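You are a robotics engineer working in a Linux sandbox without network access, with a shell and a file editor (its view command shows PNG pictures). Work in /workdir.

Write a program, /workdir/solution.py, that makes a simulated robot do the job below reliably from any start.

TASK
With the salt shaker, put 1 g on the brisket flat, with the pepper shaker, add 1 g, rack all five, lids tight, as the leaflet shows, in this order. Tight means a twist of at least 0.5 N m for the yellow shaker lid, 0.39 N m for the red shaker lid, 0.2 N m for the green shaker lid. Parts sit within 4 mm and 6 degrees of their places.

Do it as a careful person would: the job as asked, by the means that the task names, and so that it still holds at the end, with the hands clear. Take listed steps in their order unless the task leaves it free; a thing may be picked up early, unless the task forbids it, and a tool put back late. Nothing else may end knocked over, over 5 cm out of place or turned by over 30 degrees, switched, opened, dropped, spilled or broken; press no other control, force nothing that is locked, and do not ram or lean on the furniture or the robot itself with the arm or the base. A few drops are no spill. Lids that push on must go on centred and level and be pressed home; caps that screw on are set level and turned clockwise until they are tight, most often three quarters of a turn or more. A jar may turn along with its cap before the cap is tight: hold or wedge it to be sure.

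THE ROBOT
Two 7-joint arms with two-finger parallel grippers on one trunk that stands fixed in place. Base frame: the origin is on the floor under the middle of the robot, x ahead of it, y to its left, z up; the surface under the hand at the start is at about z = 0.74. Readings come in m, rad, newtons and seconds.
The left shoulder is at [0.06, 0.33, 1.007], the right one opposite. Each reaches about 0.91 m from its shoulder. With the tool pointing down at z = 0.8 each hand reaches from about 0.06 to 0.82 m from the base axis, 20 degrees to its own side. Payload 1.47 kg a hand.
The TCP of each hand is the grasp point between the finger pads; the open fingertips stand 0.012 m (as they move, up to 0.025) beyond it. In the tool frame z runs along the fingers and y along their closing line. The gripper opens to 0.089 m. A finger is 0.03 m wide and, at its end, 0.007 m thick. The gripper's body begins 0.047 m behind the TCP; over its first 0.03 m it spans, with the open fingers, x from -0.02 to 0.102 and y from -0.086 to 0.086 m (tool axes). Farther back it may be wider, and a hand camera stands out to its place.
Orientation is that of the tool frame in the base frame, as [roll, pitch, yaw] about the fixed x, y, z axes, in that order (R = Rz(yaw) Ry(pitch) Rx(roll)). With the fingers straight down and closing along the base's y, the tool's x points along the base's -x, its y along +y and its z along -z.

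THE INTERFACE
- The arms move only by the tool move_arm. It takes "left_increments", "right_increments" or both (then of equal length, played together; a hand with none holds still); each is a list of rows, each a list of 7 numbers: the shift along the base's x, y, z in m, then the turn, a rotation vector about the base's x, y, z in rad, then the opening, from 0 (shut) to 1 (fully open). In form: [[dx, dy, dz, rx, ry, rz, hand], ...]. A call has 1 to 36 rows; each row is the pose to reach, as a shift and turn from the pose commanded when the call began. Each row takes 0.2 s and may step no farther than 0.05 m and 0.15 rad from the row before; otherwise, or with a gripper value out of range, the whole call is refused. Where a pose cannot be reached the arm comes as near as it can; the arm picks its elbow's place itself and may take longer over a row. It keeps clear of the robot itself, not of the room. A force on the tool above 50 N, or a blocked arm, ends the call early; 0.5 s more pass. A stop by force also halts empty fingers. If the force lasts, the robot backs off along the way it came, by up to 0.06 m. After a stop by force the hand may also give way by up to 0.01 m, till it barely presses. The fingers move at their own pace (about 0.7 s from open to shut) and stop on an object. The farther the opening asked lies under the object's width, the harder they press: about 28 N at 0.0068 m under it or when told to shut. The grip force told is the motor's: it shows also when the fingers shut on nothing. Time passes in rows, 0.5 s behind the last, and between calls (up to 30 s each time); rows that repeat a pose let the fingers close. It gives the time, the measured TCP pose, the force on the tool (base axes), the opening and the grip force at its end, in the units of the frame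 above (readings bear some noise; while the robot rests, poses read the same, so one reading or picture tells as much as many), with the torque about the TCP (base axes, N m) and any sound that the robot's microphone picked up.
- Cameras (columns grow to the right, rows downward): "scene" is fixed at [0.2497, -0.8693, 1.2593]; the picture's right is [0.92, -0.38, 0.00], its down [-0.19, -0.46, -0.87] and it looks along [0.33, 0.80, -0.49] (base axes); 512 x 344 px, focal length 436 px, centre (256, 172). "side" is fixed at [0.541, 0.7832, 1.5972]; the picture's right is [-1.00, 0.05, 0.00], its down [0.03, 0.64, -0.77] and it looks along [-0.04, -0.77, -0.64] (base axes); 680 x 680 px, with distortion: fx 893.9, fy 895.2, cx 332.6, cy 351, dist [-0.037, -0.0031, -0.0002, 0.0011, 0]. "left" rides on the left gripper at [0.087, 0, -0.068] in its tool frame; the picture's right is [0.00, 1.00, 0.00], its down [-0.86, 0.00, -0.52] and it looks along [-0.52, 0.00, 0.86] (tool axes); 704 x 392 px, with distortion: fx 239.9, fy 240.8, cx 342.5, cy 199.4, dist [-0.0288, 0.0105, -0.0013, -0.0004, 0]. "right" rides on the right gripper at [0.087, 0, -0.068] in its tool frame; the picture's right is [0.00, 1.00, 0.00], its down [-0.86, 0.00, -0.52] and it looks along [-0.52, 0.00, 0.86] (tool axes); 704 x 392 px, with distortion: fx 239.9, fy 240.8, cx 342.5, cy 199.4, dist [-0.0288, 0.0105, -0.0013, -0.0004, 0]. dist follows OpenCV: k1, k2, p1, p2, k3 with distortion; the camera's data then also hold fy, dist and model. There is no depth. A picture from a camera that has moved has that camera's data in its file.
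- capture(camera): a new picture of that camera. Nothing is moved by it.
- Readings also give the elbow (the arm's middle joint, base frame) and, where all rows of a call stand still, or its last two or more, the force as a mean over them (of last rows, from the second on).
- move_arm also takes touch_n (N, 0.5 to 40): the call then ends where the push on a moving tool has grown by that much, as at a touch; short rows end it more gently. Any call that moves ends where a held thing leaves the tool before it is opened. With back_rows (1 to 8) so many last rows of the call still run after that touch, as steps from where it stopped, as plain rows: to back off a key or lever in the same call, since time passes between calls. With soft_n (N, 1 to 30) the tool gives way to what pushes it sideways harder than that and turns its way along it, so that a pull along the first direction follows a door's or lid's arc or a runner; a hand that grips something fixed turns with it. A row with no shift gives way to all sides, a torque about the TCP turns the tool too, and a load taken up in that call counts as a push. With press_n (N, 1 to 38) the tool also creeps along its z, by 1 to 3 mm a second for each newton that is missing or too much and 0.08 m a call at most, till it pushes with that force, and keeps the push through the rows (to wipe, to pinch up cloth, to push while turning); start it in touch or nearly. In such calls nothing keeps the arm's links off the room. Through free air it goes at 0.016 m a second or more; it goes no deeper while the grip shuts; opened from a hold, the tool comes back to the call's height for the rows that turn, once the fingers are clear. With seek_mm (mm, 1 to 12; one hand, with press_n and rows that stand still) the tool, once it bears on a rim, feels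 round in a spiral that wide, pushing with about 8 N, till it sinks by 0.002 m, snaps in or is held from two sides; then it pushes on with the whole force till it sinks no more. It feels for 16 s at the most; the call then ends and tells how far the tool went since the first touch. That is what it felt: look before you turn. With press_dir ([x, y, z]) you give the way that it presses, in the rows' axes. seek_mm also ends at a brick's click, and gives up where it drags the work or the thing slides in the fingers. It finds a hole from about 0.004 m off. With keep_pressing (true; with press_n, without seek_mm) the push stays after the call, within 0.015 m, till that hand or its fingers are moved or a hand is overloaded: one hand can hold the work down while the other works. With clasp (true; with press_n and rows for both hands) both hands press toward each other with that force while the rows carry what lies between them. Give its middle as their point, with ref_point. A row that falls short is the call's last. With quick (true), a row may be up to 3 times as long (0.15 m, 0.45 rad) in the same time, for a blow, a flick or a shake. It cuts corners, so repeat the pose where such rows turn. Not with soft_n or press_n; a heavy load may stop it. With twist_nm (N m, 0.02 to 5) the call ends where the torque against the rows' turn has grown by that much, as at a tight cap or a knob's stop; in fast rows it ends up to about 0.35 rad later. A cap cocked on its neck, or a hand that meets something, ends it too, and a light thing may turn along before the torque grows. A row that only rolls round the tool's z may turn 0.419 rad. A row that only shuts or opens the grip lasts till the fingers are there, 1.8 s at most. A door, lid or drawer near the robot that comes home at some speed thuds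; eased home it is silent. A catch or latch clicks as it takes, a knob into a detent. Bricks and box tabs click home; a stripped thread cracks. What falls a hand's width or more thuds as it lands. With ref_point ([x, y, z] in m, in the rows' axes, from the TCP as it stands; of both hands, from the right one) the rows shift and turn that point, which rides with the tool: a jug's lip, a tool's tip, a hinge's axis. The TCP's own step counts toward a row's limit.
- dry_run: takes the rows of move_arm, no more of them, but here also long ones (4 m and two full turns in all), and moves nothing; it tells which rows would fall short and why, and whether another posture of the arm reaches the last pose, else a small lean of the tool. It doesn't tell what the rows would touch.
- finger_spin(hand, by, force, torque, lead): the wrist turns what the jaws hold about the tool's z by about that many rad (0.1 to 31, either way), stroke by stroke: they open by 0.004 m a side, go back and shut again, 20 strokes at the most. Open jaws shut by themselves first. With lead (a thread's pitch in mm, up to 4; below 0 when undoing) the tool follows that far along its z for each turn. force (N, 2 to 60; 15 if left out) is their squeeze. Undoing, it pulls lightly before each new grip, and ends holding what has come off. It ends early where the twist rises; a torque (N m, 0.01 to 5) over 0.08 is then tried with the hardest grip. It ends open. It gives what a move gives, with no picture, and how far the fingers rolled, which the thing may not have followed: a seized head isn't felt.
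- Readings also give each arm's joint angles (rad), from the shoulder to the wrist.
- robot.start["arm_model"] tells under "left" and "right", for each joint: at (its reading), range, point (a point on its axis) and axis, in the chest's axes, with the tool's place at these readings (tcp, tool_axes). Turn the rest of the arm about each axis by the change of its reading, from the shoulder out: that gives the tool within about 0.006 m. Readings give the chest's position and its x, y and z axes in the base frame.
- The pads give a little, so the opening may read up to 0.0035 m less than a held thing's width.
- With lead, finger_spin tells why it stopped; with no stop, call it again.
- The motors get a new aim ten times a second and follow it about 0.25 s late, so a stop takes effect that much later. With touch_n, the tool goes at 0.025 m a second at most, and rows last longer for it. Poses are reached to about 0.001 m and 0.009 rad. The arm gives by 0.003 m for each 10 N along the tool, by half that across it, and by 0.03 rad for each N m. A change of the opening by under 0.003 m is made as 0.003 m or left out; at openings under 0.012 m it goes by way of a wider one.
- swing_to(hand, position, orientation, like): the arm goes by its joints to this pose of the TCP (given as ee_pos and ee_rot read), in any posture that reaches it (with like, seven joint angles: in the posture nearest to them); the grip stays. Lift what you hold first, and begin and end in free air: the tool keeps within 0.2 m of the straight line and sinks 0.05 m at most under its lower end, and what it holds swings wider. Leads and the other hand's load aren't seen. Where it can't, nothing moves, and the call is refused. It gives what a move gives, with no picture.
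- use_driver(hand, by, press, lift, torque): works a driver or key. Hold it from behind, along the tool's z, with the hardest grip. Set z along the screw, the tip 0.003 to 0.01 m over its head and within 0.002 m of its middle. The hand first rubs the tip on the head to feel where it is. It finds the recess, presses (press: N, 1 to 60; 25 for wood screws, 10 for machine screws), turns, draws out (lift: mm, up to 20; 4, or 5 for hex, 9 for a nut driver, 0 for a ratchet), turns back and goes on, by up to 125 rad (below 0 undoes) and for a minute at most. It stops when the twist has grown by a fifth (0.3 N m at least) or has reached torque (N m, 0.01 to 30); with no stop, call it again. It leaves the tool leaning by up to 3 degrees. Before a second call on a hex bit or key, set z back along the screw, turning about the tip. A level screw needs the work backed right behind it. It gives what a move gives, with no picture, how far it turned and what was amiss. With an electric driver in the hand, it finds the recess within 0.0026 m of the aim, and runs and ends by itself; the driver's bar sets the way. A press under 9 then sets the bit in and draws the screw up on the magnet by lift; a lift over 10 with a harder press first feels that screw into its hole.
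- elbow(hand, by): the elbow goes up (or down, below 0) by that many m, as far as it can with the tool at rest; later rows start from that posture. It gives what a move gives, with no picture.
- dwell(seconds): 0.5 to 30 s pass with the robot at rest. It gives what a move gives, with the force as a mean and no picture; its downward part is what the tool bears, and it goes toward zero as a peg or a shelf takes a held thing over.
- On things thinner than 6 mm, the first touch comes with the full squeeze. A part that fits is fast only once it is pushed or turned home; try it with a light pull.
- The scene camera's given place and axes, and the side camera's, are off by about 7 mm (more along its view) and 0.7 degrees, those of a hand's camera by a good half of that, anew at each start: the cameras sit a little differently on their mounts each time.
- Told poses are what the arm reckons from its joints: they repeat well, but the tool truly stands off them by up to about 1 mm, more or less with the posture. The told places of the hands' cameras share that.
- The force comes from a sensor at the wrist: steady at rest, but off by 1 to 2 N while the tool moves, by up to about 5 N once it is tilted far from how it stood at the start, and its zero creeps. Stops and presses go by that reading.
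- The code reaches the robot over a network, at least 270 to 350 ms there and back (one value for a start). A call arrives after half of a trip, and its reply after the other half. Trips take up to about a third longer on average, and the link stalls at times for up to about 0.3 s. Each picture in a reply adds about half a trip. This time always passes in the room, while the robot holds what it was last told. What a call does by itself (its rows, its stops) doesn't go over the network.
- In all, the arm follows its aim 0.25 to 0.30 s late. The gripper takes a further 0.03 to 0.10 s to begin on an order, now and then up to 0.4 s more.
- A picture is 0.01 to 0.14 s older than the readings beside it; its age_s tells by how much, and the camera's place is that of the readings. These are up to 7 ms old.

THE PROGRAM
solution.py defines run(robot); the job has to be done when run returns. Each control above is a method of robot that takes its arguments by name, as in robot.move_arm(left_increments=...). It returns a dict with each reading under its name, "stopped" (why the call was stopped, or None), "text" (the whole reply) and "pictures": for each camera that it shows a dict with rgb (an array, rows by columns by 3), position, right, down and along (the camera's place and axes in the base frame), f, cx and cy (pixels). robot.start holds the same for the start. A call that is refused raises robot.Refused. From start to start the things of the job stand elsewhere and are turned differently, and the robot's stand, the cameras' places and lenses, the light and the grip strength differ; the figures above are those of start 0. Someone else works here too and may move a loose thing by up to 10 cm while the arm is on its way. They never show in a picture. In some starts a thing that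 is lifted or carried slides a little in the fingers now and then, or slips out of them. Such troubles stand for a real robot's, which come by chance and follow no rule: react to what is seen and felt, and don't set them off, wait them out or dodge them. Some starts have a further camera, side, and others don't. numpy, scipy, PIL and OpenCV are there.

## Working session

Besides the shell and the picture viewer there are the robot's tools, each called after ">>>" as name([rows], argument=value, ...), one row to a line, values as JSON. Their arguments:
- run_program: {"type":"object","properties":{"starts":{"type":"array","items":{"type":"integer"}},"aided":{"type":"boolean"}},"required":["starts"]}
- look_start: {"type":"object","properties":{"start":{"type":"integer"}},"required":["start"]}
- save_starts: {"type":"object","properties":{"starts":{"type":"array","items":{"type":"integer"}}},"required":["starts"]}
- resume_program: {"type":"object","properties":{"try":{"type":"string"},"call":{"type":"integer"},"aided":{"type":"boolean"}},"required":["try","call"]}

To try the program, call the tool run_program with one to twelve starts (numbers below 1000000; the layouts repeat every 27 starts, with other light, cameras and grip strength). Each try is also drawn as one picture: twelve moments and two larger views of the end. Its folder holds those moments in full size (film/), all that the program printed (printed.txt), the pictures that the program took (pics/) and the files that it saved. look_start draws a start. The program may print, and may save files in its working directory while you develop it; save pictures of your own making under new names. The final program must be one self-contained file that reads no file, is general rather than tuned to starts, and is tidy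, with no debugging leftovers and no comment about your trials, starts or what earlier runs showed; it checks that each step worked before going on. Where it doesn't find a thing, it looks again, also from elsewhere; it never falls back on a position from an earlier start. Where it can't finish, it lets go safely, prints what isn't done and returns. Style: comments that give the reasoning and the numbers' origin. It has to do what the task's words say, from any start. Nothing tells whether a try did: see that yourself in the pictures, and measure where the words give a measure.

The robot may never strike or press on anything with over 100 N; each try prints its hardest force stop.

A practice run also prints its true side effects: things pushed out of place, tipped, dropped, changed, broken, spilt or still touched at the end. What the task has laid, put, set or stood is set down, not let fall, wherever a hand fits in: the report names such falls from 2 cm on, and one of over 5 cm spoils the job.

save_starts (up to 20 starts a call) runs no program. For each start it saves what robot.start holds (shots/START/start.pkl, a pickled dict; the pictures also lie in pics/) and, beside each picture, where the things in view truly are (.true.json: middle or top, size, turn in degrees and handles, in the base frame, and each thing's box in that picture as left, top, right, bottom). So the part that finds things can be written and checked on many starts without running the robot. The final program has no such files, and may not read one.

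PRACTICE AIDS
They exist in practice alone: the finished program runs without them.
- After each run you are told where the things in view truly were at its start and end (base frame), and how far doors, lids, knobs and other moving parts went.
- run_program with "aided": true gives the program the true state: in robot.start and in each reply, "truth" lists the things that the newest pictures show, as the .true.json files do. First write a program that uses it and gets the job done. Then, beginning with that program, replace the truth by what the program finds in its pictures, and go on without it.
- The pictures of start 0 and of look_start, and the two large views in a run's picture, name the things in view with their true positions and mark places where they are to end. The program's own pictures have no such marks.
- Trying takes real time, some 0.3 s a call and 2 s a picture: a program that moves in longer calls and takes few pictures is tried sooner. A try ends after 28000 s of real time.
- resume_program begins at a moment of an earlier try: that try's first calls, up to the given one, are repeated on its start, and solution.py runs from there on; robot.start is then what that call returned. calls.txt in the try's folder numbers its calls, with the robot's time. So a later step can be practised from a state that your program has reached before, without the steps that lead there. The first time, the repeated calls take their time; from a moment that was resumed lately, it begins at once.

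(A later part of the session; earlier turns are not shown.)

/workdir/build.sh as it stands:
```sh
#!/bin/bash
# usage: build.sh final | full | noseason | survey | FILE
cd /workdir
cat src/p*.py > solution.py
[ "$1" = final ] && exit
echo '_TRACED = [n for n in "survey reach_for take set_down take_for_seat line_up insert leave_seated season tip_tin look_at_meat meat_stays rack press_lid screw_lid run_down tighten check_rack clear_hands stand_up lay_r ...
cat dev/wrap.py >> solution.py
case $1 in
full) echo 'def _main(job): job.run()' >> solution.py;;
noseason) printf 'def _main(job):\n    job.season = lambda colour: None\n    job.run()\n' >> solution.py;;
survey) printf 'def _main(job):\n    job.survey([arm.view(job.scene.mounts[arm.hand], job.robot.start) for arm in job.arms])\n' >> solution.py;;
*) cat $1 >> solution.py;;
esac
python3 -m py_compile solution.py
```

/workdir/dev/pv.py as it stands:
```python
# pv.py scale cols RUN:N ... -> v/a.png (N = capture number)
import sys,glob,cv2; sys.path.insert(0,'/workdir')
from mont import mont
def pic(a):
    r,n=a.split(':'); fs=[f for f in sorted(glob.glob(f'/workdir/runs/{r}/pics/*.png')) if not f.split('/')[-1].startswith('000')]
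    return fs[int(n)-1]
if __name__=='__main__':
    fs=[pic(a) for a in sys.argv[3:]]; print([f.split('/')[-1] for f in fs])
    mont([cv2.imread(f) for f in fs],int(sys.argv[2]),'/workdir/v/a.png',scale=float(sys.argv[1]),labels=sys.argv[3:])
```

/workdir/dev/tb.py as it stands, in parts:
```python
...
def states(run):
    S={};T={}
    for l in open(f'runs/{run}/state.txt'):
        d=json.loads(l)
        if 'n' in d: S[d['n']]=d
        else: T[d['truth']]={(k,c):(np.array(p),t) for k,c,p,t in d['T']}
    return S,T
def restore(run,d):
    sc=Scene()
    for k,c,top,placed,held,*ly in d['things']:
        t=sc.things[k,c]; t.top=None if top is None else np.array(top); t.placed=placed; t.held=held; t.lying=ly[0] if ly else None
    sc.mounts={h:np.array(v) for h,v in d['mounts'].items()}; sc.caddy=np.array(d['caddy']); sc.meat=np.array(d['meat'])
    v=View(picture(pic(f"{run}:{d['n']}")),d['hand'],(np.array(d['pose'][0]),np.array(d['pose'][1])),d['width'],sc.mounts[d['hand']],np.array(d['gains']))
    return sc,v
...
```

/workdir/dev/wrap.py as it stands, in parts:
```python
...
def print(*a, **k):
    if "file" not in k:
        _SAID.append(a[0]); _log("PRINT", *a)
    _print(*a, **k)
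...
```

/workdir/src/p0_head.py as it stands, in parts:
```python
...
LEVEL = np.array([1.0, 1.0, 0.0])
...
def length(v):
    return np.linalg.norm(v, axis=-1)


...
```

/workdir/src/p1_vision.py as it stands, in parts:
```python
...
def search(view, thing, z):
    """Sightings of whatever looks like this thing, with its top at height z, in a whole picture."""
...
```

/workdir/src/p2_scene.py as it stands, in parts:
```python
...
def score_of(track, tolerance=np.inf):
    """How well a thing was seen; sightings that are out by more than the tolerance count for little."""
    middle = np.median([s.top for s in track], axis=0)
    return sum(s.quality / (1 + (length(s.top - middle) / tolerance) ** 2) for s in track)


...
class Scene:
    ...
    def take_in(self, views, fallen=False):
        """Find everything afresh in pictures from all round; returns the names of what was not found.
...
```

```bash
cd /workdir; cat dev/m_topple.py; cat dev/wrap.py; for s in 271 278 292; do echo == $s; cat runs/032_start$s/printed.txt | head -20; cut -c1-200 runs/032_start$s/log.txt | grep -v '^ *$' | head -50; done
```

```text
def _main(job):
    job.survey([arm.view(job.scene.mounts[arm.hand], job.robot.start) for arm in job.arms])
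    sc = job.scene
    rng = np.random.default_rng(int(abs(sc.caddy[0]) * 1e6))
    near = lambda cs: sorted((sc.things["shaker", c] for c in cs), key=lambda t: t.top[0] + 0.15 * rng.random())[0]
    for thing in (near(JARS), near(TINS)):
        try:
            arm = job.take(thing, lambda: job.planner.transfer(thing, thing.top, False, job.busy))
            up = arm.pose
            way = heading(rng.uniform(-1.2, 1.2) + np.pi / 2)
            arm.move([shifted(spun(up, up[0], 0.55 * way), -0.06 * UP * (up[0][0] < 0.62))])
            arm.forget_load()
            arm.grip(FULL_OPEN)
            arm.move([up])
        except Trouble as e:
            print("T", e)
    first = [1]
    def action():
        if first:
            first.pop()
            raise Trouble("test")
    job.attempt(action, None)
    print("RECOVERED")


# ================================================================ development wrapper
import time as _time, traceback as _tb
_LOG = open("log.txt", "w")
_N = [0, 0.0]
_SAID = []
_print = print
def print(*a, **k):
    if "file" not in k:
        _SAID.append(a[0]); _log("PRINT", *a)
    _print(*a, **k)
_LAST, _PICS = [{}], [0]
def _log(*a):
    print(*a, file=_LOG, flush=True)
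def _r(v, n=1, k=1e3):
    return str(np.round(np.asarray(v, float) * k, n).tolist()).replace(" ", "")
def _truth_tops(reply):
    out = {}
    for t in reply.get("truth") or []:
        n = t["name"]
        for c in COLOURS:
            key = ("shaker", c) if n == SPICE[c] + " shaker" else ("lid", c) if n == c + " shaker lid" else None
            if key:
                h = SIZES[key[0]][c in TINS][0]
                out[key] = (np.array(t["centre"]) + [0, 0, h / 2], t.get("tilt", 0), t.get("yaw"))
        if n == "spice caddy":
            for c in COLOURS:
                out["ring", c] = (ring_top(np.array([*t["centre"][:2], t["yaw"] * DEG]), c), 0, t["yaw"])
    return out
class _Proxy:
    def __init__(self, robot):
        self._robot, self.start, self.Refused = robot, robot.start, robot.Refused
    def __getattr__(self, name):
        f = getattr(self._robot, name)
        def call(**kw):
            _N[0] += 1
            if _N[1] > 2200 or max([_SAID.count(m) for m in _SAID], default=0) > 3:
                raise KeyboardInterrupt
            hand = kw.get("hand") or kw.get("camera") or ("left" if "left_increments" in kw else "right" if "right_increments" in kw else _N[2] if len(_N) > 2 else "right")
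            _N[2:] = [hand]
            try:
                r = f(**kw)
            except self.Refused as e:
                _log(f"  {_N[0]} {name} {hand} REFUSED {e}")
                raise
            if name == "dry_run":
                if "would fall short" in r["text"]:
                    _log(f"  {_N[0]} dry_run {hand}", r["text"][:300].replace("\n", " | "))
                return r
            if name == "capture":
                _LAST[:] = [r]
                _PICS[0] += 1
                _log(f"  {_N[0]} capture {hand} #{_PICS[0]}")
                return r
            _N[1] = r["time"]
            extra = [l for l in r["text"].split("\n") if not l.startswith(("left_", "right_", "chest", "time", "truth", "stopped")) and "joints allow" not in l]
            opt = {k: v for k, v in kw.items() if k in ("touch_n", "quick", "twist_nm", "press_n", "soft_n", "seek_mm")}
            rows = len(kw.get(hand + "_increments", []))
            _log(f"  {_N[0]} {name[:4]} {hand[0]} n{rows} t{r['time']:.1f} p{_r(r[hand + '_ee_pos'])} F{_r(r[hand + '_ft_force'], 1, 1)} M{_r(r[hand + '_moment'], 2, 1)} w{r[hand + '_gripper_width'] * 1e3:.1f}",
                 opt or "", (r["stopped"] or "")[:200], [e[:160] for e in extra] if name != "capture" and extra else "",
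                 "q" + _r(r[hand + "_joint angles"], 2, 1) if name == "swing_to" else "")
            return r
        return call
def _trace(cls, name):
    raw = cls.__dict__[name]
    f = raw.__func__ if isinstance(raw, staticmethod) else raw
    def show(a):
        return (a.name if isinstance(a, Thing) else a.hand if isinstance(a, Arm) else a if isinstance(a, str) else f"{a:.3f}" if isinstance(a, (float, np.floating)) else
                f"Hold({a.arm.hand} lean {a.lean / DEG:.0f} az {a.azimuth / DEG:.0f} ret {a.retreat} cost {a.cost:.2f})" if isinstance(a, Hold) else
                "(" + ",".join(map(show, a)) + ")" if isinstance(a, tuple) else "None" if a is None else str(a) if isinstance(a, bool) else "_")
    def g(*a, **k):
        t0 = _time.process_time()
        if cls is Job:
            _log(f"> {name}", *[show(x) for x in a if not isinstance(x, Job)], f"t{_N[1]:.0f}")
        try:
            r = f(*a, **k)
        except Trouble as e:
            if not hasattr(e, "logged"):
                e.logged = _log(f"! {name}: {e}")
            raise
        if r is not None or cls is not Job:
            _log(f"< {name}", show(r), f"cpu {_time.process_time() - t0:.1f}")
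        return r
    setattr(cls, name, staticmethod(g) if isinstance(raw, staticmethod) else g)
for _n in _TRACED:
    _trace(Job, _n)
for _n in ("transfer", "placing", "side_hold", "screwing", "turning"):
    _trace(Planner, _n)
import json as _json
_STATE = open("state.txt", "w")
def _state(job, arm):
    sc = job.scene
    L = lambda v: None if v is None else np.asarray(v).tolist()
    print(_json.dumps({"n": _PICS[0] + 1, "hand": arm.hand, "pose": [L(arm.pose[0]), L(arm.pose[1])], "width": arm.width, "gains": L(arm.gains),
                       "load": arm.load and [arm.load.kind, arm.load.colour], "grasp": L(arm.grasp), "lean": arm.lean,
                       "things": [[t.kind, t.colour, L(t.top), t.placed, t.held, t.lying] for t in sc.things.values()],
                       "mounts": {h: L(v) for h, v in sc.mounts.items()}, "caddy": L(sc.caddy), "meat": L(sc.meat)}), file=_STATE, flush=True)
_view, _JOB = Arm.view, []
def _view2(self, mount, reply=None):
    if reply is None:
        _state(_JOB[0], self)
    v = _view(self, mount, reply)
    if reply is None:
        print(_json.dumps({"truth": _PICS[0], "T": [[*k, v[0].tolist(), v[1]] for k, v in _truth_tops(_LAST[0]).items()]}), file=_STATE, flush=True)
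    return v
Arm.view = _view2
_look = Job.look
def _look2(self, arm):
    t0 = _time.process_time()
    g0 = arm.grasp if arm.load else None
    seen, moved = _look(self, arm)
    T = _truth_tops(_LAST[0])
    def one(t):
        k = (t.kind, t.colour)
        return f"{t.colour[:2]}.{t.kind[0]}" + (_r(t.top - T[k][0], 0).replace(".0", "") + (f"tilt{T[k][1]}" if T[k][1] else "") if k in T else "")
    _log("  look", "MOVED" if moved else "", " ".join(one(t) for t in seen), ("| load " + one(arm.load) + " dgrasp" + _r(arm.grasp - g0)) if arm.load else "", f"cpu {_time.process_time() - t0:.1f}")
    return seen, moved
Job.look = _look2
_see_load = Job.see_load
def _see_load2(arm, view):
    g0 = arm.grasp
    r = _see_load(arm, view)
    if arm.load.kind == "shaker" and arm.lean > 0.93:
        T = _truth_tops(_LAST[0]).get(("shaker", arm.load.colour))
        _log("  see_load", r, "off", _r(arm.grasp - grasp_of(arm.load, arm.lean, SIDE_DEPTH)), "err", T and (_r(arm.load.top - T[0]), T[1]))
    return r
Job.see_load = staticmethod(_see_load2)
_meat_sighting = meat_sighting
def meat_sighting(view, mask):
    r = _meat_sighting(view, mask)
    if _JOB[0].scene.meat is not None:
        _log("  meat_sighting", None if r is None else _r(r - _JOB[0].scene.meat, 0))
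    return r
_take_in = Scene.take_in
def _take_in2(self, views, **k):
    t0 = _time.process_time()
    m = _take_in(self, views, **k)
    _log("  take_in missing", m, f"cpu {_time.process_time() - t0:.1f}", {t.name: _r(t.top, 0) for t in self.parts()}, "lying", {t.name: round(t.lying / DEG) for t in self.parts() if t.lying is not None}, "caddy", self.caddy, "meat", self.meat, "mounts", {h: _r(v) for h, v in self.mounts.items()})
    return m
Scene.take_in = _take_in2
def run(robot):
    job = Job(_Proxy(robot))
    _JOB.append(job)
    try:
        _main(job)
    except KeyboardInterrupt:
        print("ABORTED")
    except Exception:
        _log(_tb.format_exc())
        print("CRASH", _tb.format_exc()[-150:])
    _log("END t", _N[1])
== 271
T the garlic shaker slipped out of the fingers
Trouble: test
RECOVERED
> survey _ t0
  1 swin r n0 t3.7 p[360.0,-550.6,1060.4] F[0.0,0.5,0.0] M[-0.08,0.01,0.0] w88.8    q[-0.61,-0.36,-0.02,2.14,-0.0,1.37,-0.13]
  2 swin l n0 t7.4 p[499.9,300.1,1020.4] F[0.0,0.0,0.5] M[0.0,0.02,-0.01] w88.8    q[0.1,-0.48,-0.02,2.55,-0.1,0.53,0.14]
  3 move l n2 t8.7 p[499.8,300.6,1020.0] F[-0.1,0.0,0.1] M[0.01,0.01,0.01] w88.8    
  4 capture left #1
  5 swin l n0 t11.9 p[679.7,201.1,1000.4] F[0.0,0.1,-0.2] M[-0.01,0.01,0.01] w88.8    q[0.18,0.19,0.02,1.92,-0.06,0.48,0.08]
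  6 move l n2 t14.0 p[680.1,199.3,1000.2] F[0.3,0.0,-0.1] M[0.0,0.05,0.01] w88.8    
  7 capture left #2
  8 swin l n0 t16.9 p[520.2,50.1,1000.4] F[0.1,0.4,0.0] M[-0.04,0.03,-0.03] w88.8    q[0.55,-0.11,0.0,2.29,-0.04,0.42,0.06]
  9 move l n2 t19.0 p[520.2,50.2,1000.4] F[0.1,0.4,0.1] M[-0.03,0.03,-0.02] w88.8    
  10 capture left #3
  11 swin l n0 t22.4 p[600.2,120.1,990.0] F[-0.1,-0.1,-0.1] M[0.02,0.0,0.01] w88.8    q[0.37,0.37,0.0,1.5,0.0,1.28,-1.55]
  12 move l n2 t23.7 p[600.1,120.0,990.1] F[-0.1,-0.1,-0.1] M[0.03,-0.01,0.0] w88.8    
  13 capture left #4
  14 swin l n0 t28.8 p[620.1,169.8,990.2] F[-0.2,-0.1,0.1] M[0.02,-0.02,0.0] w88.8    q[0.3,0.37,-0.02,1.49,0.01,1.28,1.49]
  15 move l n2 t30.1 p[620.1,169.8,990.2] F[-0.1,-0.2,0.1] M[0.03,-0.02,0.0] w88.8    
  16 capture left #5
  17 swin l n0 t33.6 p[359.5,549.8,1059.7] F[0.2,0.1,0.1] M[0.0,0.04,0.01] w88.8    q[-0.61,-0.37,-0.02,2.14,-0.01,1.37,-0.13]
  18 swin r n0 t35.5 p[420.2,-399.9,1029.7] F[0.3,-0.7,-0.1] M[0.08,0.01,0.04] w88.8    q[-0.27,-0.78,0.02,2.71,0.22,0.71,-0.38]
  19 move r n2 t36.7 p[420.3,-399.8,1029.6] F[0.4,-0.6,-0.1] M[0.07,0.04,0.04] w88.8    
  20 capture right #6
  21 swin r n0 t39.0 p[510.0,-440.2,1040.0] F[0.7,-1.0,-0.4] M[0.13,0.06,0.07] w88.8    q[-0.25,-0.4,-0.03,2.43,0.23,0.6,-0.43]
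  22 move r n2 t40.3 p[509.9,-440.2,1040.0] F[0.4,-0.3,-0.4] M[0.03,0.02,0.02] w88.8    
  23 capture right #7
  24 swin r n0 t43.1 p[619.4,-361.4,1019.9] F[0.5,-0.3,0.1] M[0.04,0.07,0.02] w88.8    q[-0.07,-0.06,0.01,2.17,0.06,0.49,-0.1]
  25 move r n2 t45.2 p[620.1,-360.2,1020.0] F[0.6,-0.2,-0.2] M[0.02,0.05,0.0] w88.8    
  26 capture right #8
  27 swin r n0 t48.2 p[640.6,-120.7,1001.0] F[0.0,-0.4,-0.1] M[0.05,-0.01,0.02] w88.8    q[0.35,0.14,-0.01,1.99,0.0,0.46,-0.0]
  28 move r n2 t50.3 p[639.9,-119.7,1000.1] F[0.3,-0.6,0.1] M[0.07,0.04,0.04] w88.8    
  29 capture right #9
  30 swin r n0 t52.7 p[459.7,-70.0,1000.1] F[0.6,-0.8,0.1] M[0.11,0.08,0.07] w88.8    q[0.55,-0.32,0.02,2.49,0.06,0.43,-0.09]
  31 move r n2 t54.0 p[460.1,-70.0,1000.0] F[0.3,-0.9,-0.1] M[0.12,0.04,0.06] w88.8    
  32 capture right #10
  33 swin r n0 t57.5 p[580.2,-150.4,989.3] F[-0.5,-0.4,0.5] M[0.07,-0.08,0.0] w88.8    q[0.34,0.26,-0.01,1.65,0.01,1.23,1.55]
  34 move r n2 t58.7 p[580.0,-150.2,989.5] F[0.0,0.0,0.0] M[0.0,0.0,0.0] w88.8    
  35 capture right #11
  36 swin r n0 t63.9 p[579.7,-150.3,990.2] F[-0.4,-0.2,-0.2] M[0.02,-0.04,0.0] w88.8    q[0.3,0.25,0.03,1.66,-0.01,1.23,-1.58]
  37 move r n2 t65.2 p[579.7,-150.3,990.1] F[-0.2,-0.3,-0.1] M[0.04,-0.03,0.0] w88.8    
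  38 capture right #12
  take_in missing [] cpu 16.4 {'thyme shaker': '[852.0,169.0,840.0]', 'paprika shaker': '[526.0,-44.0,840.0]', 'garlic shaker': '[500.0,177.0,840.0]', 'pepper shaker': '[403.0,-155.0,835.0]', 'salt sh
> take garlic shaker _ t65
> reach_for garlic shaker _ t65
< transfer Hold(right lean 15 az 49 ret 0.0 cost 0.00) cpu 4.0
  39 swin r n0 t89.2 p[498.7,175.9,965.0] F[-0.1,-0.9,-0.2] M[0.14,-0.02,0.01] w88.8    q[0.85,0.5,0.0,1.45,-0.01,0.93,0.01]
  40 move r n2 t90.5 p[498.5,175.5,965.2] F[-0.1,-0.9,0.1] M[0.13,-0.01,0.02] w88.8    
  41 capture right #13
  look  gr.l[1,0,1] re.l[0,1,1] ye.l[0,1,1] bl.l[0,1,1] wh.l[1,1,1] gr.r[0,1,-0] re.r[0,1,0] ye.r[-0,1,0] bl.r[0,2,0] wh.r[0,1,0] ye.s[0,1,0]  cpu 0.3
  42 move r n4 t92.9 p[499.1,175.2,880.3] F[-0.2,-1.0,0.0] M[0.14,-0.03,0.01] w58.0    
  43 capture right #14
  look  re.l[0,1,1] bl.l[0,1,1] ye.r[0,1,0] wh.r[0,1,0] ye.s[0,1,0]  cpu 0.2
== 278
Trouble: test
RECOVERED
> survey _ t0
  1 swin r n0 t3.8 p[360.0,-550.2,1060.3] F[0.2,0.1,-0.1] M[0.0,0.03,-0.01] w88.9    q[-0.61,-0.36,-0.02,2.13,-0.01,1.37,-0.13]
  2 swin l n0 t7.9 p[499.8,300.0,1020.3] F[0.2,-0.8,0.0] M[0.1,0.03,0.05] w88.9    q[0.08,-0.48,0.0,2.56,-0.08,0.52,0.14]
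  3 move l n2 t9.2 p[499.8,299.9,1020.3] F[0.2,-0.8,0.1] M[0.11,0.03,0.06] w88.9    
  4 capture left #1
  5 swin l n0 t11.8 p[679.8,199.4,1000.2] F[0.1,-0.6,-0.2] M[0.09,-0.02,0.04] w88.9    q[0.16,0.19,0.05,1.92,-0.06,0.48,0.08]
  6 move l n2 t13.1 p[679.6,199.6,1000.5] F[0.7,-0.8,-0.4] M[0.11,0.05,0.04] w88.9    
  7 capture left #2
  8 swin l n0 t15.5 p[519.5,50.2,999.8] F[0.9,-1.0,-0.7] M[0.11,0.07,0.03] w88.9    q[0.56,-0.11,-0.01,2.28,-0.04,0.43,0.06]
  9 move l n2 t16.9 p[519.5,50.1,999.9] F[0.9,-1.0,-0.6] M[0.11,0.08,0.03] w88.9    
  10 capture left #3
  11 swin l n0 t20.4 p[600.0,120.4,989.2] F[0.2,-0.1,0.1] M[0.02,0.04,-0.01] w88.9    q[0.38,0.36,-0.01,1.5,0.0,1.28,-1.55]
  12 move l n2 t21.7 p[600.1,120.1,989.6] F[0.4,-0.1,0.0] M[0.01,0.06,-0.01] w88.9    
  13 capture left #4
  14 swin l n0 t26.8 p[620.2,169.9,990.2] F[-0.1,-0.4,0.0] M[0.08,-0.01,-0.01] w88.9    q[0.3,0.38,-0.03,1.48,0.01,1.28,1.49]
  15 move l n2 t28.1 p[620.2,169.9,990.0] F[-0.1,-0.5,0.0] M[0.08,-0.02,-0.01] w88.9    
  16 capture left #5
  17 swin l n0 t31.7 p[359.5,549.9,1060.1] F[0.0,-0.1,-0.2] M[0.03,0.01,-0.02] w88.9    q[-0.61,-0.37,-0.02,2.14,-0.01,1.37,-0.13]
  18 swin r n0 t33.5 p[420.0,-400.2,1029.8] F[-1.1,-0.6,-0.2] M[0.02,-0.17,0.07] w88.9    q[-0.27,-0.79,0.02,2.71,0.22,0.7,-0.38]
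  19 move r n2 t34.8 p[420.1,-400.3,1029.9] F[-1.1,-0.5,0.0] M[0.01,-0.16,0.06] w88.9    
  20 capture right #6
  21 swin r n0 t37.2 p[510.3,-440.0,1040.0] F[-0.9,-0.2,-0.3] M[-0.02,-0.16,0.04] w88.9    q[-0.25,-0.4,-0.03,2.43,0.23,0.61,-0.44]
  22 move r n2 t38.5 p[510.0,-439.9,1040.2] F[-0.8,-0.2,0.0] M[-0.03,-0.11,0.04] w88.9    
  23 capture right #7
  24 swin r n0 t41.4 p[619.3,-360.7,1019.9] F[-0.9,-0.2,0.0] M[-0.03,-0.14,0.03] w88.9    q[-0.06,-0.06,-0.0,2.17,0.06,0.5,-0.11]
  25 move r n2 t43.5 p[619.8,-359.8,1019.8] F[-1.0,-0.4,-0.1] M[0.01,-0.15,0.05] w88.9    
  26 capture right #8
  27 swin r n0 t45.8 p[639.5,-118.7,999.4] F[-0.7,-0.4,0.1] M[-0.01,-0.1,0.02] w88.9    q[0.32,0.14,0.03,1.99,-0.01,0.47,0.0]
  28 move r n2 t47.2 p[639.9,-120.1,1000.4] F[-0.6,-0.2,0.0] M[-0.02,-0.08,0.01] w88.9    
  29 capture right #9
  30 swin r n0 t49.6 p[459.6,-69.9,1000.0] F[-0.6,-0.4,-0.2] M[0.01,-0.09,0.0] w88.9    q[0.56,-0.32,0.01,2.49,0.05,0.43,-0.07]
  31 move r n2 t51.0 p[459.8,-69.8,999.9] F[-0.6,-0.4,-0.2] M[0.02,-0.09,0.0] w88.9    
  32 capture right #10
  33 swin r n0 t54.5 p[579.9,-150.0,990.1] F[0.1,0.0,0.2] M[0.01,0.03,0.0] w88.9    q[0.36,0.26,-0.03,1.65,0.0,1.24,1.55]
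  34 move r n2 t55.8 p[579.9,-150.0,990.1] F[0.2,-0.1,0.4] M[0.01,0.05,0.0] w88.9    
  35 capture right #11
  36 swin r n0 t61.0 p[580.1,-149.9,989.9] F[0.1,0.0,0.4] M[0.01,0.02,0.01] w88.9    q[0.32,0.26,0.02,1.65,-0.01,1.23,-1.58]
  37 move r n2 t62.3 p[580.1,-150.0,989.8] F[0.0,-0.3,0.4] M[0.05,0.01,0.01] w88.9    
  38 capture right #12
  take_in missing [] cpu 15.4 {'thyme shaker': '[819.0,166.0,840.0]', 'paprika shaker': '[578.0,259.0,840.0]', 'garlic shaker': '[465.0,55.0,840.0]', 'pepper shaker': '[519.0,-205.0,835.0]', 'salt sha
> take garlic shaker _ t62
> reach_for garlic shaker _ t62
< transfer Hold(right lean 0 az 44 ret 0.0 cost 0.00) cpu 3.4
  39 swin r n0 t84.6 p[464.1,54.6,965.1] F[0.3,0.1,0.3] M[-0.01,0.05,0.0] w88.9    q[0.7,0.3,0.06,1.67,-0.02,1.18,0.02]
  40 move r n2 t85.9 p[465.5,54.1,964.5] F[0.1,0.0,0.2] M[0.0,0.01,0.0] w88.9    
  41 capture right #13
  look  wh.l[0,-0,0] gr.r[-0,-1,-0] re.r[-0,-1,0] bl.r[0,-1,0] wh.r[-1,-1,-0] ye.s[-0,-1,-0] bl.s[0,-2,0] wh.s[-0,-2,0]  cpu 0.3
  42 move r n4 t88.4 p[465.0,54.9,877.4] F[-0.1,-0.1,0.1] M[0.01,-0.02,0.01] w58.1    
  43 capture right #14
  look  wh.l[1,-0,0] bl.r[0,-0,0] wh.r[-0,-1,-0] ye.s[-0,-1,-0]  cpu 0.2
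== 292
Trouble: test
Trouble: no hand gets at the fallen pepper shaker
RECOVERED
> survey _ t0
  1 swin r n0 t3.6 p[359.5,-550.7,1060.2] F[0.1,-0.2,0.1] M[0.03,0.01,0.01] w88.7    q[-0.61,-0.37,-0.02,2.14,-0.0,1.37,-0.13]
  2 swin l n0 t7.9 p[500.0,300.1,1020.0] F[-0.1,0.3,0.1] M[-0.04,0.0,-0.03] w88.7    q[0.05,-0.48,0.02,2.55,-0.06,0.53,0.12]
  3 move l n2 t9.3 p[500.0,300.0,1019.9] F[0.0,0.2,0.0] M[-0.04,0.0,-0.03] w88.7    
  4 capture left #1
  5 swin l n0 t11.8 p[680.3,200.0,1000.1] F[0.0,0.2,0.1] M[-0.04,0.0,-0.03] w88.7    q[0.13,0.2,0.08,1.92,-0.08,0.49,0.09]
  6 move l n2 t13.2 p[680.2,200.0,999.8] F[-0.1,0.1,0.1] M[-0.01,-0.01,-0.02] w88.7    
  7 capture left #2
  8 swin l n0 t15.3 p[519.6,49.7,1000.2] F[0.4,0.5,-0.4] M[-0.08,0.02,-0.06] w88.7    q[0.56,-0.11,-0.01,2.29,-0.04,0.42,0.07]
  9 move l n2 t16.6 p[520.1,50.0,1000.2] F[-0.1,0.2,-0.1] M[-0.02,-0.02,-0.01] w88.7    
  10 capture left #3
  11 swin l n0 t20.1 p[600.3,120.2,989.7] F[0.0,-0.1,-0.1] M[0.01,-0.01,-0.01] w88.7    q[0.38,0.36,-0.02,1.5,0.0,1.28,-1.55]
  12 move l n2 t21.4 p[600.2,120.1,989.7] F[-0.1,-0.1,0.0] M[0.01,-0.01,-0.02] w88.7    
  13 capture left #4
  14 swin l n0 t26.5 p[620.2,170.1,990.0] F[-0.1,0.0,0.0] M[-0.01,-0.02,-0.01] w88.7    q[0.31,0.38,-0.04,1.48,0.02,1.28,1.49]
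  15 move l n2 t27.8 p[620.1,170.1,990.0] F[-0.2,-0.1,0.0] M[0.01,-0.04,-0.01] w88.7    
  16 capture left #5
  17 swin l n0 t31.6 p[359.7,550.0,1059.8] F[0.0,0.0,-0.1] M[0.01,-0.01,0.0] w88.7    q[-0.61,-0.36,-0.02,2.14,-0.01,1.37,-0.13]
  18 swin r n0 t33.4 p[420.3,-399.9,1030.2] F[0.1,0.2,0.5] M[-0.03,0.04,-0.01] w88.7    q[-0.27,-0.78,0.02,2.71,0.22,0.7,-0.38]
  19 move r n2 t34.7 p[419.8,-400.2,1029.8] F[-0.1,-0.1,0.0] M[0.0,-0.02,0.01] w88.7    
  20 capture right #6
  21 swin r n0 t36.9 p[510.7,-440.2,1039.6] F[-0.2,0.0,0.2] M[-0.02,0.01,0.0] w88.7    q[-0.25,-0.4,-0.03,2.42,0.23,0.61,-0.44]
  22 move r n2 t38.2 p[510.2,-440.2,1039.5] F[-0.1,0.2,0.2] M[-0.03,-0.01,-0.02] w88.7    
  23 capture right #7
  24 swin r n0 t40.5 p[620.0,-359.5,1020.0] F[-0.1,0.2,-0.1] M[-0.03,-0.04,-0.01] w88.7    q[-0.09,-0.06,0.03,2.17,0.07,0.49,-0.11]
  25 move r n2 t41.8 p[620.3,-360.2,1019.7] F[-0.1,0.0,-0.2] M[-0.01,-0.03,-0.01] w88.7    
  26 capture right #8
  27 swin r n0 t44.0 p[639.8,-118.2,999.6] F[-0.2,0.2,-0.4] M[-0.01,-0.03,-0.02] w88.7    q[0.34,0.14,0.01,1.99,-0.01,0.47,0.01]
  28 move r n2 t45.3 p[639.7,-119.6,1000.4] F[-0.2,0.0,0.0] M[0.01,-0.03,-0.01] w88.7    
  29 capture right #9
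  30 swin r n0 t47.6 p[459.8,-69.7,1000.1] F[0.3,-0.4,-0.1] M[0.06,0.03,0.02] w88.7    q[0.56,-0.32,0.02,2.49,0.06,0.43,-0.08]
  31 move r n2 t48.9 p[460.0,-70.6,1000.2] F[-0.1,-0.2,-0.3] M[0.05,-0.03,0.01] w88.7    
  32 capture right #10
  33 swin r n0 t52.5 p[580.1,-149.9,989.9] F[-0.2,-0.1,0.1] M[0.02,-0.02,0.0] w88.7    q[0.35,0.26,-0.01,1.65,0.0,1.24,1.56]
  34 move r n2 t53.8 p[580.0,-149.6,989.9] F[-0.1,-0.2,0.1] M[0.02,-0.02,0.0] w88.7    
  35 capture right #11
  36 swin r n0 t59.0 p[580.0,-150.0,990.0] F[0.1,-0.1,0.1] M[0.02,0.01,0.0] w88.7    q[0.3,0.26,0.04,1.66,-0.01,1.23,-1.58]
  37 move r n2 t60.4 p[580.0,-149.9,990.0] F[0.0,-0.1,0.1] M[0.02,0.0,0.0] w88.7    
  38 capture right #12
  take_in missing [] cpu 15.7 {'thyme shaker': '[427.0,-20.0,840.0]', 'paprika shaker': '[497.0,56.0,840.0]', 'garlic shaker': '[394.0,146.0,840.0]', 'pepper shaker': '[526.0,-137.0,835.0]', 'salt sha
> take garlic shaker _ t60
> reach_for garlic shaker _ t60
< transfer Hold(right lean 0 az 55 ret 0.0 cost 0.00) cpu 3.9
  39 swin r n0 t83.4 p[393.3,145.7,965.0] F[0.0,-0.1,0.1] M[0.03,-0.02,0.0] w88.7    q[0.93,0.38,0.03,1.55,-0.02,1.21,0.01]
  40 move r n2 t84.7 p[393.4,145.5,965.0] F[0.0,-0.2,0.1] M[0.04,0.0,0.01] w88.7    
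  41 capture right #13
  look  wh.l[-0,1,0] re.r[-1,1,0] ye.r[-1,1,0] bl.r[-1,3,0] wh.r[-0,1,-0] re.s[1,1,0] ye.s[0,0,-0] wh.s[0,1,0]  cpu 0.3
  42 move r n4 t87.2 p[393.8,145.8,877.3] F[-0.1,-0.4,0.2] M[0.05,-0.02,0.01] w58.0    
  43 capture right #14
  look  wh.l[0,1,0] re.s[1,1,0] ye.s[1,-0,-0]  cpu 0.1
```

```bash
cd /workdir; for s in 271 278 292 275 284; do echo == $s; grep -E '^(>|!|PRINT|  take_in|< turning|END)' runs/032_start$s/log.txt | grep -v -E '^> (reach_for|lift|let_go)' | sed -e "s/'mounts.*//; s/ mounts.*//; s/ shaker'/.s'/g; s/'\(green\|red\|yellow\|black\|white\) lid': '[^']*',\? \?//g" | cut -c1-330 | head -24; done; grep -l lay_round runs/032_*/log.txt; cat dev/t_sv.py
```

```text
== 271
> survey _ t0
  take_in missing [] cpu 16.4 {'thyme.s': '[852.0,169.0,840.0]', 'paprika.s': '[526.0,-44.0,840.0]', 'garlic.s': '[500.0,177.0,840.0]', 'pepper.s': '[403.0,-155.0,835.0]', 'salt.s': '[544.0,-158.0,835.0]', } lying {} caddy [ 0.6754284  -0.06599864 -1.63773537] meat [ 0.60777665 -0.31920613  0.78      ]
> take garlic shaker _ t65
! take: the garlic shaker slipped out of the fingers
PRINT T the garlic shaker slipped out of the fingers
> take pepper shaker _ t101
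PRINT Trouble: test
> clear_hands t127
> survey t127
  take_in missing [] cpu 11.8 {'thyme.s': '[852.0,169.0,840.0]', 'paprika.s': '[526.0,-44.0,840.0]', 'garlic.s': '[501.0,177.0,840.0]', 'pepper.s': '[673.0,-190.0,835.0]', 'salt.s': '[544.0,-158.0,835.0]', } lying {} caddy [ 0.67553767 -0.0659803  -1.63673967] meat [ 0.6095819  -0.31823002  0.78      ]
PRINT RECOVERED
END t 197.2
== 278
> survey _ t0
  take_in missing [] cpu 15.4 {'thyme.s': '[819.0,166.0,840.0]', 'paprika.s': '[578.0,259.0,840.0]', 'garlic.s': '[465.0,55.0,840.0]', 'pepper.s': '[519.0,-205.0,835.0]', 'salt.s': '[381.0,-121.0,835.0]', } lying {} caddy [ 0.69392504 -0.10784453 -1.67023863] meat [ 0.56767303 -0.40201166  0.78      ]
> take garlic shaker _ t62
> take salt shaker _ t103
PRINT Trouble: test
> clear_hands t128
> survey t128
  take_in missing ['garlic.s'] cpu 10.4 {'thyme.s': '[819.0,166.0,840.0]', 'paprika.s': '[578.0,259.0,840.0]', 'garlic.s': '[470.0,50.0,840.0]', 'pepper.s': '[519.0,-206.0,835.0]', 'salt.s': '[686.0,-225.0,835.0]', } lying {} caddy [ 0.69386955 -0.10790245 -1.6703263 ] meat [ 0.56743238 -0.40217414  0.78      ]
  take_in missing [] cpu 26.4 {'thyme.s': '[819.0,166.0,840.0]', 'paprika.s': '[578.0,259.0,840.0]', 'garlic.s': '[393.0,191.0,763.0]', 'pepper.s': '[519.0,-205.0,835.0]', 'salt.s': '[686.0,-223.0,835.0]', } lying {'garlic.s': 116} caddy [ 0.69389718 -0.10787256 -1.6707527 ] meat [ 0.56743242 -0.40220713  0.78      ]
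> stand_up garlic shaker t280
> make_room garlic shaker _ t280
> take_lying Hold(left lean 45 az 296 ret 0.0 cost 0.00) t280
> set_down left _ t327
PRINT RECOVERED
END t 341.3
== 292
> survey _ t0
  take_in missing [] cpu 15.7 {'thyme.s': '[427.0,-20.0,840.0]', 'paprika.s': '[497.0,56.0,840.0]', 'garlic.s': '[394.0,146.0,840.0]', 'pepper.s': '[526.0,-137.0,835.0]', 'salt.s': '[521.0,-49.0,835.0]', } lying {} caddy [ 0.6762814  -0.06695236 -1.48413635] meat [ 0.55901665 -0.34657778  0.78      ]
> take garlic shaker _ t60
> take pepper shaker _ t102
PRINT Trouble: test
> clear_hands t134
> survey t134
  take_in missing ['garlic.s', 'pepper.s'] cpu 10.3 {'thyme.s': '[427.0,-20.0,840.0]', 'paprika.s': '[496.0,56.0,840.0]', 'garlic.s': '[401.0,145.0,840.0]', 'pepper.s': '[526.0,-132.0,835.0]', 'salt.s': '[521.0,-49.0,835.0]', } lying {} caddy [ 0.67609115 -0.06670719 -1.4843083 ] meat [ 0.55987378 -0.34659085  0.78      ]
  take_in missing [] cpu 29.0 {'thyme.s': '[427.0,-20.0,840.0]', 'paprika.s': '[496.0,57.0,840.0]', 'garlic.s': '[241.0,99.0,763.0]', 'pepper.s': '[537.0,-194.0,766.0]', 'salt.s': '[521.0,-49.0,835.0]', } lying {'garlic.s': 198, 'pepper.s': 525} caddy [ 0.67615906 -0.06672423 -1.48437513] meat [ 0.56038899 -0.34365128  0.78     
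> stand_up garlic shaker t283
> make_room garlic shaker _ t283
> take_lying Hold(left lean -15 az 198 ret 0.0 cost 0.00) t283
> set_down left _ t331
> stand_up pepper shaker t346
> make_room pepper shaker _ t346
< turning None cpu 0.2
< turning None cpu 0.1
> lay_round pepper shaker t346
< turning None cpu 0.1
! stand_up: no hand gets at the fallen pepper shaker
PRINT Trouble: no hand gets at the fallen pepper shaker
> clear_hands t346
> survey t346
  take_in missing ['pepper.s'] cpu 9.4 {'thyme.s': '[427.0,-20.0,840.0]', 'paprika.s': '[496.0,56.0,840.0]', 'garlic.s': '[420.0,98.0,840.0]', 'pepper.s': '[537.0,-194.0,766.0]', 'salt.s': '[520.0,-49.0,835.0]', } lying {'pepper.s': 525} caddy [ 0.67598081 -0.06668956 -1.48518497] meat [ 0.55975475 -0.34663898  0.78      ]
== 275
> survey _ t0
  take_in missing [] cpu 15.8 {'thyme.s': '[685.0,280.0,840.0]', 'paprika.s': '[485.0,-126.0,840.0]', 'garlic.s': '[494.0,120.0,840.0]', 'pepper.s': '[489.0,-39.0,835.0]', 'salt.s': '[585.0,-113.0,835.0]', } lying {} caddy [ 0.72775891 -0.11407174 -1.70658935] meat [ 0.6627107 -0.3905     0.78     ]
> take garlic shaker _ t61
PRINT T the right arm stopped: out of reach
> take pepper shaker _ t99
! reach_for: the pepper shaker is not where it was
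PRINT T the pepper shaker is not where it was
PRINT Trouble: test
> clear_hands t108
> set_down right _ t108
! set_down: found no place to stand the garlic shaker
PRINT Trouble: found no place to stand the garlic shaker
> clear_hands t570
> set_down right _ t570
! set_down: found no place to stand the garlic shaker
PRINT Trouble: found no place to stand the garlic shaker
> clear_hands t998
> set_down right _ t998
! set_down: found no place to stand the garlic shaker
PRINT Trouble: found no place to stand the garlic shaker
> clear_hands t1430
> set_down right _ t1430
! set_down: found no place to stand the garlic shaker
PRINT Trouble: found no place to stand the garlic shaker
== 284
> survey _ t0
  take_in missing [] cpu 15.8 {'thyme.s': '[813.0,165.0,840.0]', 'paprika.s': '[645.0,69.0,840.0]', 'garlic.s': '[471.0,219.0,840.0]', 'pepper.s': '[398.0,81.0,835.0]', 'salt.s': '[422.0,-143.0,835.0]', } lying {} caddy [ 0.60625229 -0.11756504  2.11704785] meat [ 0.56210379 -0.39088847  0.78      ]
> take garlic shaker _ t65
PRINT T the right arm stopped: out of reach
> take salt shaker _ t102
! reach_for: the salt shaker is not where it was
PRINT T the salt shaker is not where it was
PRINT Trouble: test
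> clear_hands t110
> set_down right _ t110
! set_down: found no place to stand the garlic shaker
PRINT Trouble: found no place to stand the garlic shaker
> clear_hands t576
> set_down right _ t576
! set_down: found no place to stand the garlic shaker
PRINT Trouble: found no place to stand the garlic shaker
> clear_hands t944
> set_down right _ t944
! set_down: found no place to stand the garlic shaker
PRINT Trouble: found no place to stand the garlic shaker
> clear_hands t1372
> set_down right _ t1372
! set_down: found no place to stand the garlic shaker
PRINT Trouble: found no place to stand the garlic shaker
runs/032_start274/log.txt
runs/032_start287/log.txt
runs/032_start292/log.txt
exec(open('/workdir/dev/tb.py').read())
from pv import pic
import re
_ta=Scene._tell_apart
def surveys(run):
    L=open(f'runs/{run}/log.txt').read().split('\n'); cur=None; out=[]
    for l in L:
        if l.startswith('> survey'): cur=[]
        m=re.search(r'capture \w+ #(\d+)',l)
        if m and cur is not None: cur.append(int(m[1]))
        if 'take_in missing' in l and cur: out.append(list(cur)); cur=None
    return out
for d in [d for p in sys.argv[1:] for d in sorted(glob.glob('runs/'+p))]:
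    run=d.split('/')[1]; S,T=states(run)
    for ns in surveys(run)[:3]:
        first=S[ns[0]]['caddy'] is None
        if first:
            sc=Scene(); views=[]; g={h:None for h in HANDS}
            for n in ns:
                s=S[n]; v=View(picture(pic(f'{run}:{n}')),s['hand'],(np.array(s['pose'][0]),np.array(s['pose'][1])),s['width'],np.zeros(6),g[s['hand']]); g[s['hand']]=v.gains; views.append(v)
        else:
            sc=restore(run,S[ns[0]])[0]; views=[restore(run,S[n])[1] for n in ns]
        sc._map_room=lambda v: None; sc.find_meat=lambda v: True
        sv=[]
        def ta(self,shakers,views):
            r=_ta(self,shakers,views); sv.extend(f"{t.colour[0:2]}{len(tr)}/{score_of(tr,0.002):.1f}" for t,tr in r.items()); return r
        Scene._tell_apart=ta
        miss=sc.take_in(views)
        TT={k:v for n in ns for k,v in T.get(n,{}).items()}
        err={t.name:round(float(length((t.top-TT[t.kind,t.colour][0])*LEVEL))*1e3,1) for t in sc.parts() if (t.kind,t.colour) in TT and t.name not in miss}
        print(run,ns[0],miss,'maxerr',max(err.values(),default=None),' '.join(sv),{k:v for k,v in err.items() if v>3} or '',flush=True)
```

```bash
cd /workdir; ./build.sh full; cat dev/tb.py; cat > dev/t_sv2.py <<'EOF'
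exec(open('/workdir/dev/tb.py').read())
from pv import pic
import re, pickle
def surveys(run):
    L=open(f'runs/{run}/log.txt').read().split('\n'); cur=None; out=[]
    for l in L:
        if l.startswith('> survey'): cur=[]
        m=re.search(r'capture \w+ #(\d+)',l)
        if m and cur is not None: cur.append(int(m[1]))
        if 'take_in missing' in l and cur: out.append(list(cur))
        if l.startswith('>') and not l.startswith('> survey'): cur=None
    return out
_lsa=linear_sum_assignment
for d in [d for p in sys.argv[1:] for d in sorted(glob.glob('runs/'+p))]:
    run=d.split('/')[1]; S,T=states(run)
    for ns in surveys(run)[:5]:
        if S[ns[0]]['caddy'] is None: continue
        sc=restore(run,S[ns[0]])[0]; views=[restore(run,S[n])[1] for n in ns]
        sc._map_room=lambda v: None; sc.find_meat=lambda v: True
        TT={k:v for n in ns for k,v in T.get(n,{}).items()}
        def lsa(worth,maximize):
            f=sys._getframe(1).f_locals
            rc=_lsa(worth,maximize=True)
            for r,c in zip(*rc):
                body=list(f['bodies'])[c]; tr=f['bodies'][body]; sh=f['shakers'][r]
                sc2=score_of(tr,0.002); a=min(2.8*sc2/len(views),1)
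                k=('shaker',sh.colour)
                e=length((body.top-TT[k][0])*LEVEL)*1e3 if k in TT else -1
                print(run,ns[0],len(views),sh.colour,'placed' if sh.placed else 'loose','n',len(tr),'score %.2f part %.2f share %.2f worth %.2f'%(sc2,a,(worth[r,c]-a)/2,worth[r,c]),'err %.0f'%e,'FALSE' if e>8 else '',flush=True)
            return rc
        linear_sum_assignment=lsa
        sc.take_in(views)
EOF
(OMP_NUM_THREADS=1 python3 dev/t_sv2.py '032_start27*' > v/sv_a.txt 2>&1 &  OMP_NUM_THREADS=1 python3 dev/t_sv2.py '032_start2[89]*' > v/sv_b.txt 2>&1; wait); grep -h FALSE v/sv_a.txt v/sv_b.txt; echo; cat v/sv_a.txt v/sv_b.txt | grep -v FALSE | sort -k15 -n | head -8; cat v/sv_a.txt v/sv_b.txt | grep -v FALSE | sort -k9 -n | head -5;  cat v/sv_a.txt v/sv_b.txt | grep -v FALSE | sort -k13 -n | head -5; cat v/sv_?.txt | wc -l
```

```text
exec(open('/workdir/dev/tl.py').read())
@lru_cache(maxsize=None)
def states(run):
    S={};T={}
    for l in open(f'runs/{run}/state.txt'):
        d=json.loads(l)
        if 'n' in d: S[d['n']]=d
        else: T[d['truth']]={(k,c):(np.array(p),t) for k,c,p,t in d['T']}
    return S,T
def restore(run,d):
    sc=Scene()
    for k,c,top,placed,held,*ly in d['things']:
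        t=sc.things[k,c]; t.top=None if top is None else np.array(top); t.placed=placed; t.held=held; t.lying=ly[0] if ly else None
    sc.mounts={h:np.array(v) for h,v in d['mounts'].items()}; sc.caddy=np.array(d['caddy']); sc.meat=np.array(d['meat'])
    v=View(picture(pic(f"{run}:{d['n']}")),d['hand'],(np.array(d['pose'][0]),np.array(d['pose'][1])),d['width'],sc.mounts[d['hand']],np.array(d['gains']))
    return sc,v
class A: pass
def cases(pattern):
    for d in sorted(glob.glob(f'runs/{pattern}')):
        run=d.split('/')[1]; S,T=states(run)
        for n,s in S.items():
            if s['load'] and n in T and tuple(s['load']) in T[n]:
                yield run,n,s,T[n][tuple(s['load'])]
def arm_of(sc,s):
    a=A(); a.load=sc.things[tuple(s['load'])]; a.pose=(np.array(s['pose'][0]),np.array(s['pose'][1])); a.lean=s['lean']; a.grasp=np.array(s['grasp']); return a
def data(pattern='023_*'):
    raw=None
    for run,n,s,(tt,tilt) in cases(pattern):
        S,T=states(run)
        if not (S.get(n-1) and S[n-1]['load']==s['load']): raw=np.array(s['grasp'])
        sc,v=restore(run,s); a=arm_of(sc,s)
        yield (run,n,sc,v,a,raw.copy(),tt,tilt,T[n],S.get(n+1))
def survey_views(run,first,count,sc):
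    out=[]
    for n in range(first,first+count):
        f=pic(f'{run}:{n}'); h='left' if 'left' in f else 'right'
        out.append(load(f,FULL_OPEN,sc.mounts[h],None))
    return out
def raw_views(run):
    S={};T={}
    for l in open(f'runs/{run}/state.txt'):
        d=json.loads(l)
        if 'n' in d: S[d['n']]=d
        elif 'raw' in d: T[d['raw']]=d['T']
    ns=sorted(T); sc=restore(run,S[ns[0]])[0]
    return sc,[restore(run,S[n])[1] for n in ns],{t['name']:t for n in ns for t in T[n]}
def crop(v,p,half=0.085,size=200):
    c=v.pixels(p); h=half*v.focal[0]/max((p-v.place)@v.axes[:,2],0.05); z=size/2/h
    return cv2.warpAffine(np.uint8(np.clip(v.rgb,0,255))[...,::-1],np.float32([[z,0,size/2-z*c[0]],[0,z,size/2-z*c[1]]]),(size,size),flags=cv2.INTER_CUBIC)
032_start271 18 12 black loose n 2 score 0.09 part 0.02 share 0.41 worth 0.83 err 367 FALSE
032_start274 19 12 yellow loose n 2 score 0.10 part 0.02 share -0.01 worth 0.00 err 402 FALSE
032_start274 19 24 yellow loose n 2 score 0.10 part 0.01 share 0.00 worth 0.01 err 194 FALSE
032_start278 19 12 white loose n 2 score 0.10 part 0.02 share 0.43 worth 0.88 err 252 FALSE
032_start278 19 24 yellow loose n 2 score 0.16 part 0.02 share 0.00 worth 0.02 err 278 FALSE
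032_start278 19 24 white loose n 3 score 0.22 part 0.03 share 0.57 worth 1.16 err 251 FALSE
032_start280 19 24 yellow loose n 2 score 0.07 part 0.01 share 0.00 worth 0.01 err 209 FALSE
032_start292 45 12 black loose n 2 score 0.11 part 0.02 share 0.47 worth 0.96 err 109 FALSE
032_start292 45 24 black loose n 2 score 0.22 part 0.03 share 0.39 worth 0.81 err 107 FALSE

032_start274 19 12 black loose n 4 score 3.33 part 0.78 share 0.61 worth 2.00 err 1 
032_start272 19 12 black loose n 4 score 3.81 part 0.89 share 0.61 worth 2.11 err 1 
032_start292 19 24 green loose n 15 score 13.44 part 1.00 share 0.55 worth 2.11 err 0 
032_start274 19 24 black loose n 10 score 7.73 part 0.90 share 0.62 worth 2.14 err 1 
032_start292 45 24 green loose n 14 score 12.25 part 1.00 share 0.57 worth 2.14 err 0 
032_start276 19 12 black loose n 5 score 3.94 part 0.92 share 0.64 worth 2.20 err 2 
032_start292 19 12 green loose n 6 score 5.30 part 1.00 share 0.60 worth 2.20 err 0 
032_start292 45 12 green loose n 6 score 5.09 part 1.00 share 0.61 worth 2.21 err 0 
032_start274 19 12 red loose n 4 score 2.86 part 0.67 share 0.96 worth 2.59 err 1 
032_start290 20 12 yellow loose n 4 score 3.25 part 0.76 share 0.96 worth 2.67 err 1 
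032_start274 19 12 black loose n 4 score 3.33 part 0.78 share 0.61 worth 2.00 err 1 
032_start274 19 12 green loose n 4 score 3.52 part 0.82 share 0.78 worth 2.38 err 1 
032_start283 20 12 black loose n 5 score 3.59 part 0.84 share 0.77 worth 2.37 err 0 
032_start292 19 24 green loose n 15 score 13.44 part 1.00 share 0.55 worth 2.11 err 0 
032_start292 45 24 green loose n 14 score 12.25 part 1.00 share 0.57 worth 2.14 err 0 
032_start292 19 12 green loose n 6 score 5.30 part 1.00 share 0.60 worth 2.20 err 0 
032_start272 19 12 black loose n 4 score 3.81 part 0.89 share 0.61 worth 2.11 err 1 
032_start272 19 24 black loose n 12 score 10.92 part 1.00 share 0.61 worth 2.22 err 1 
83
```

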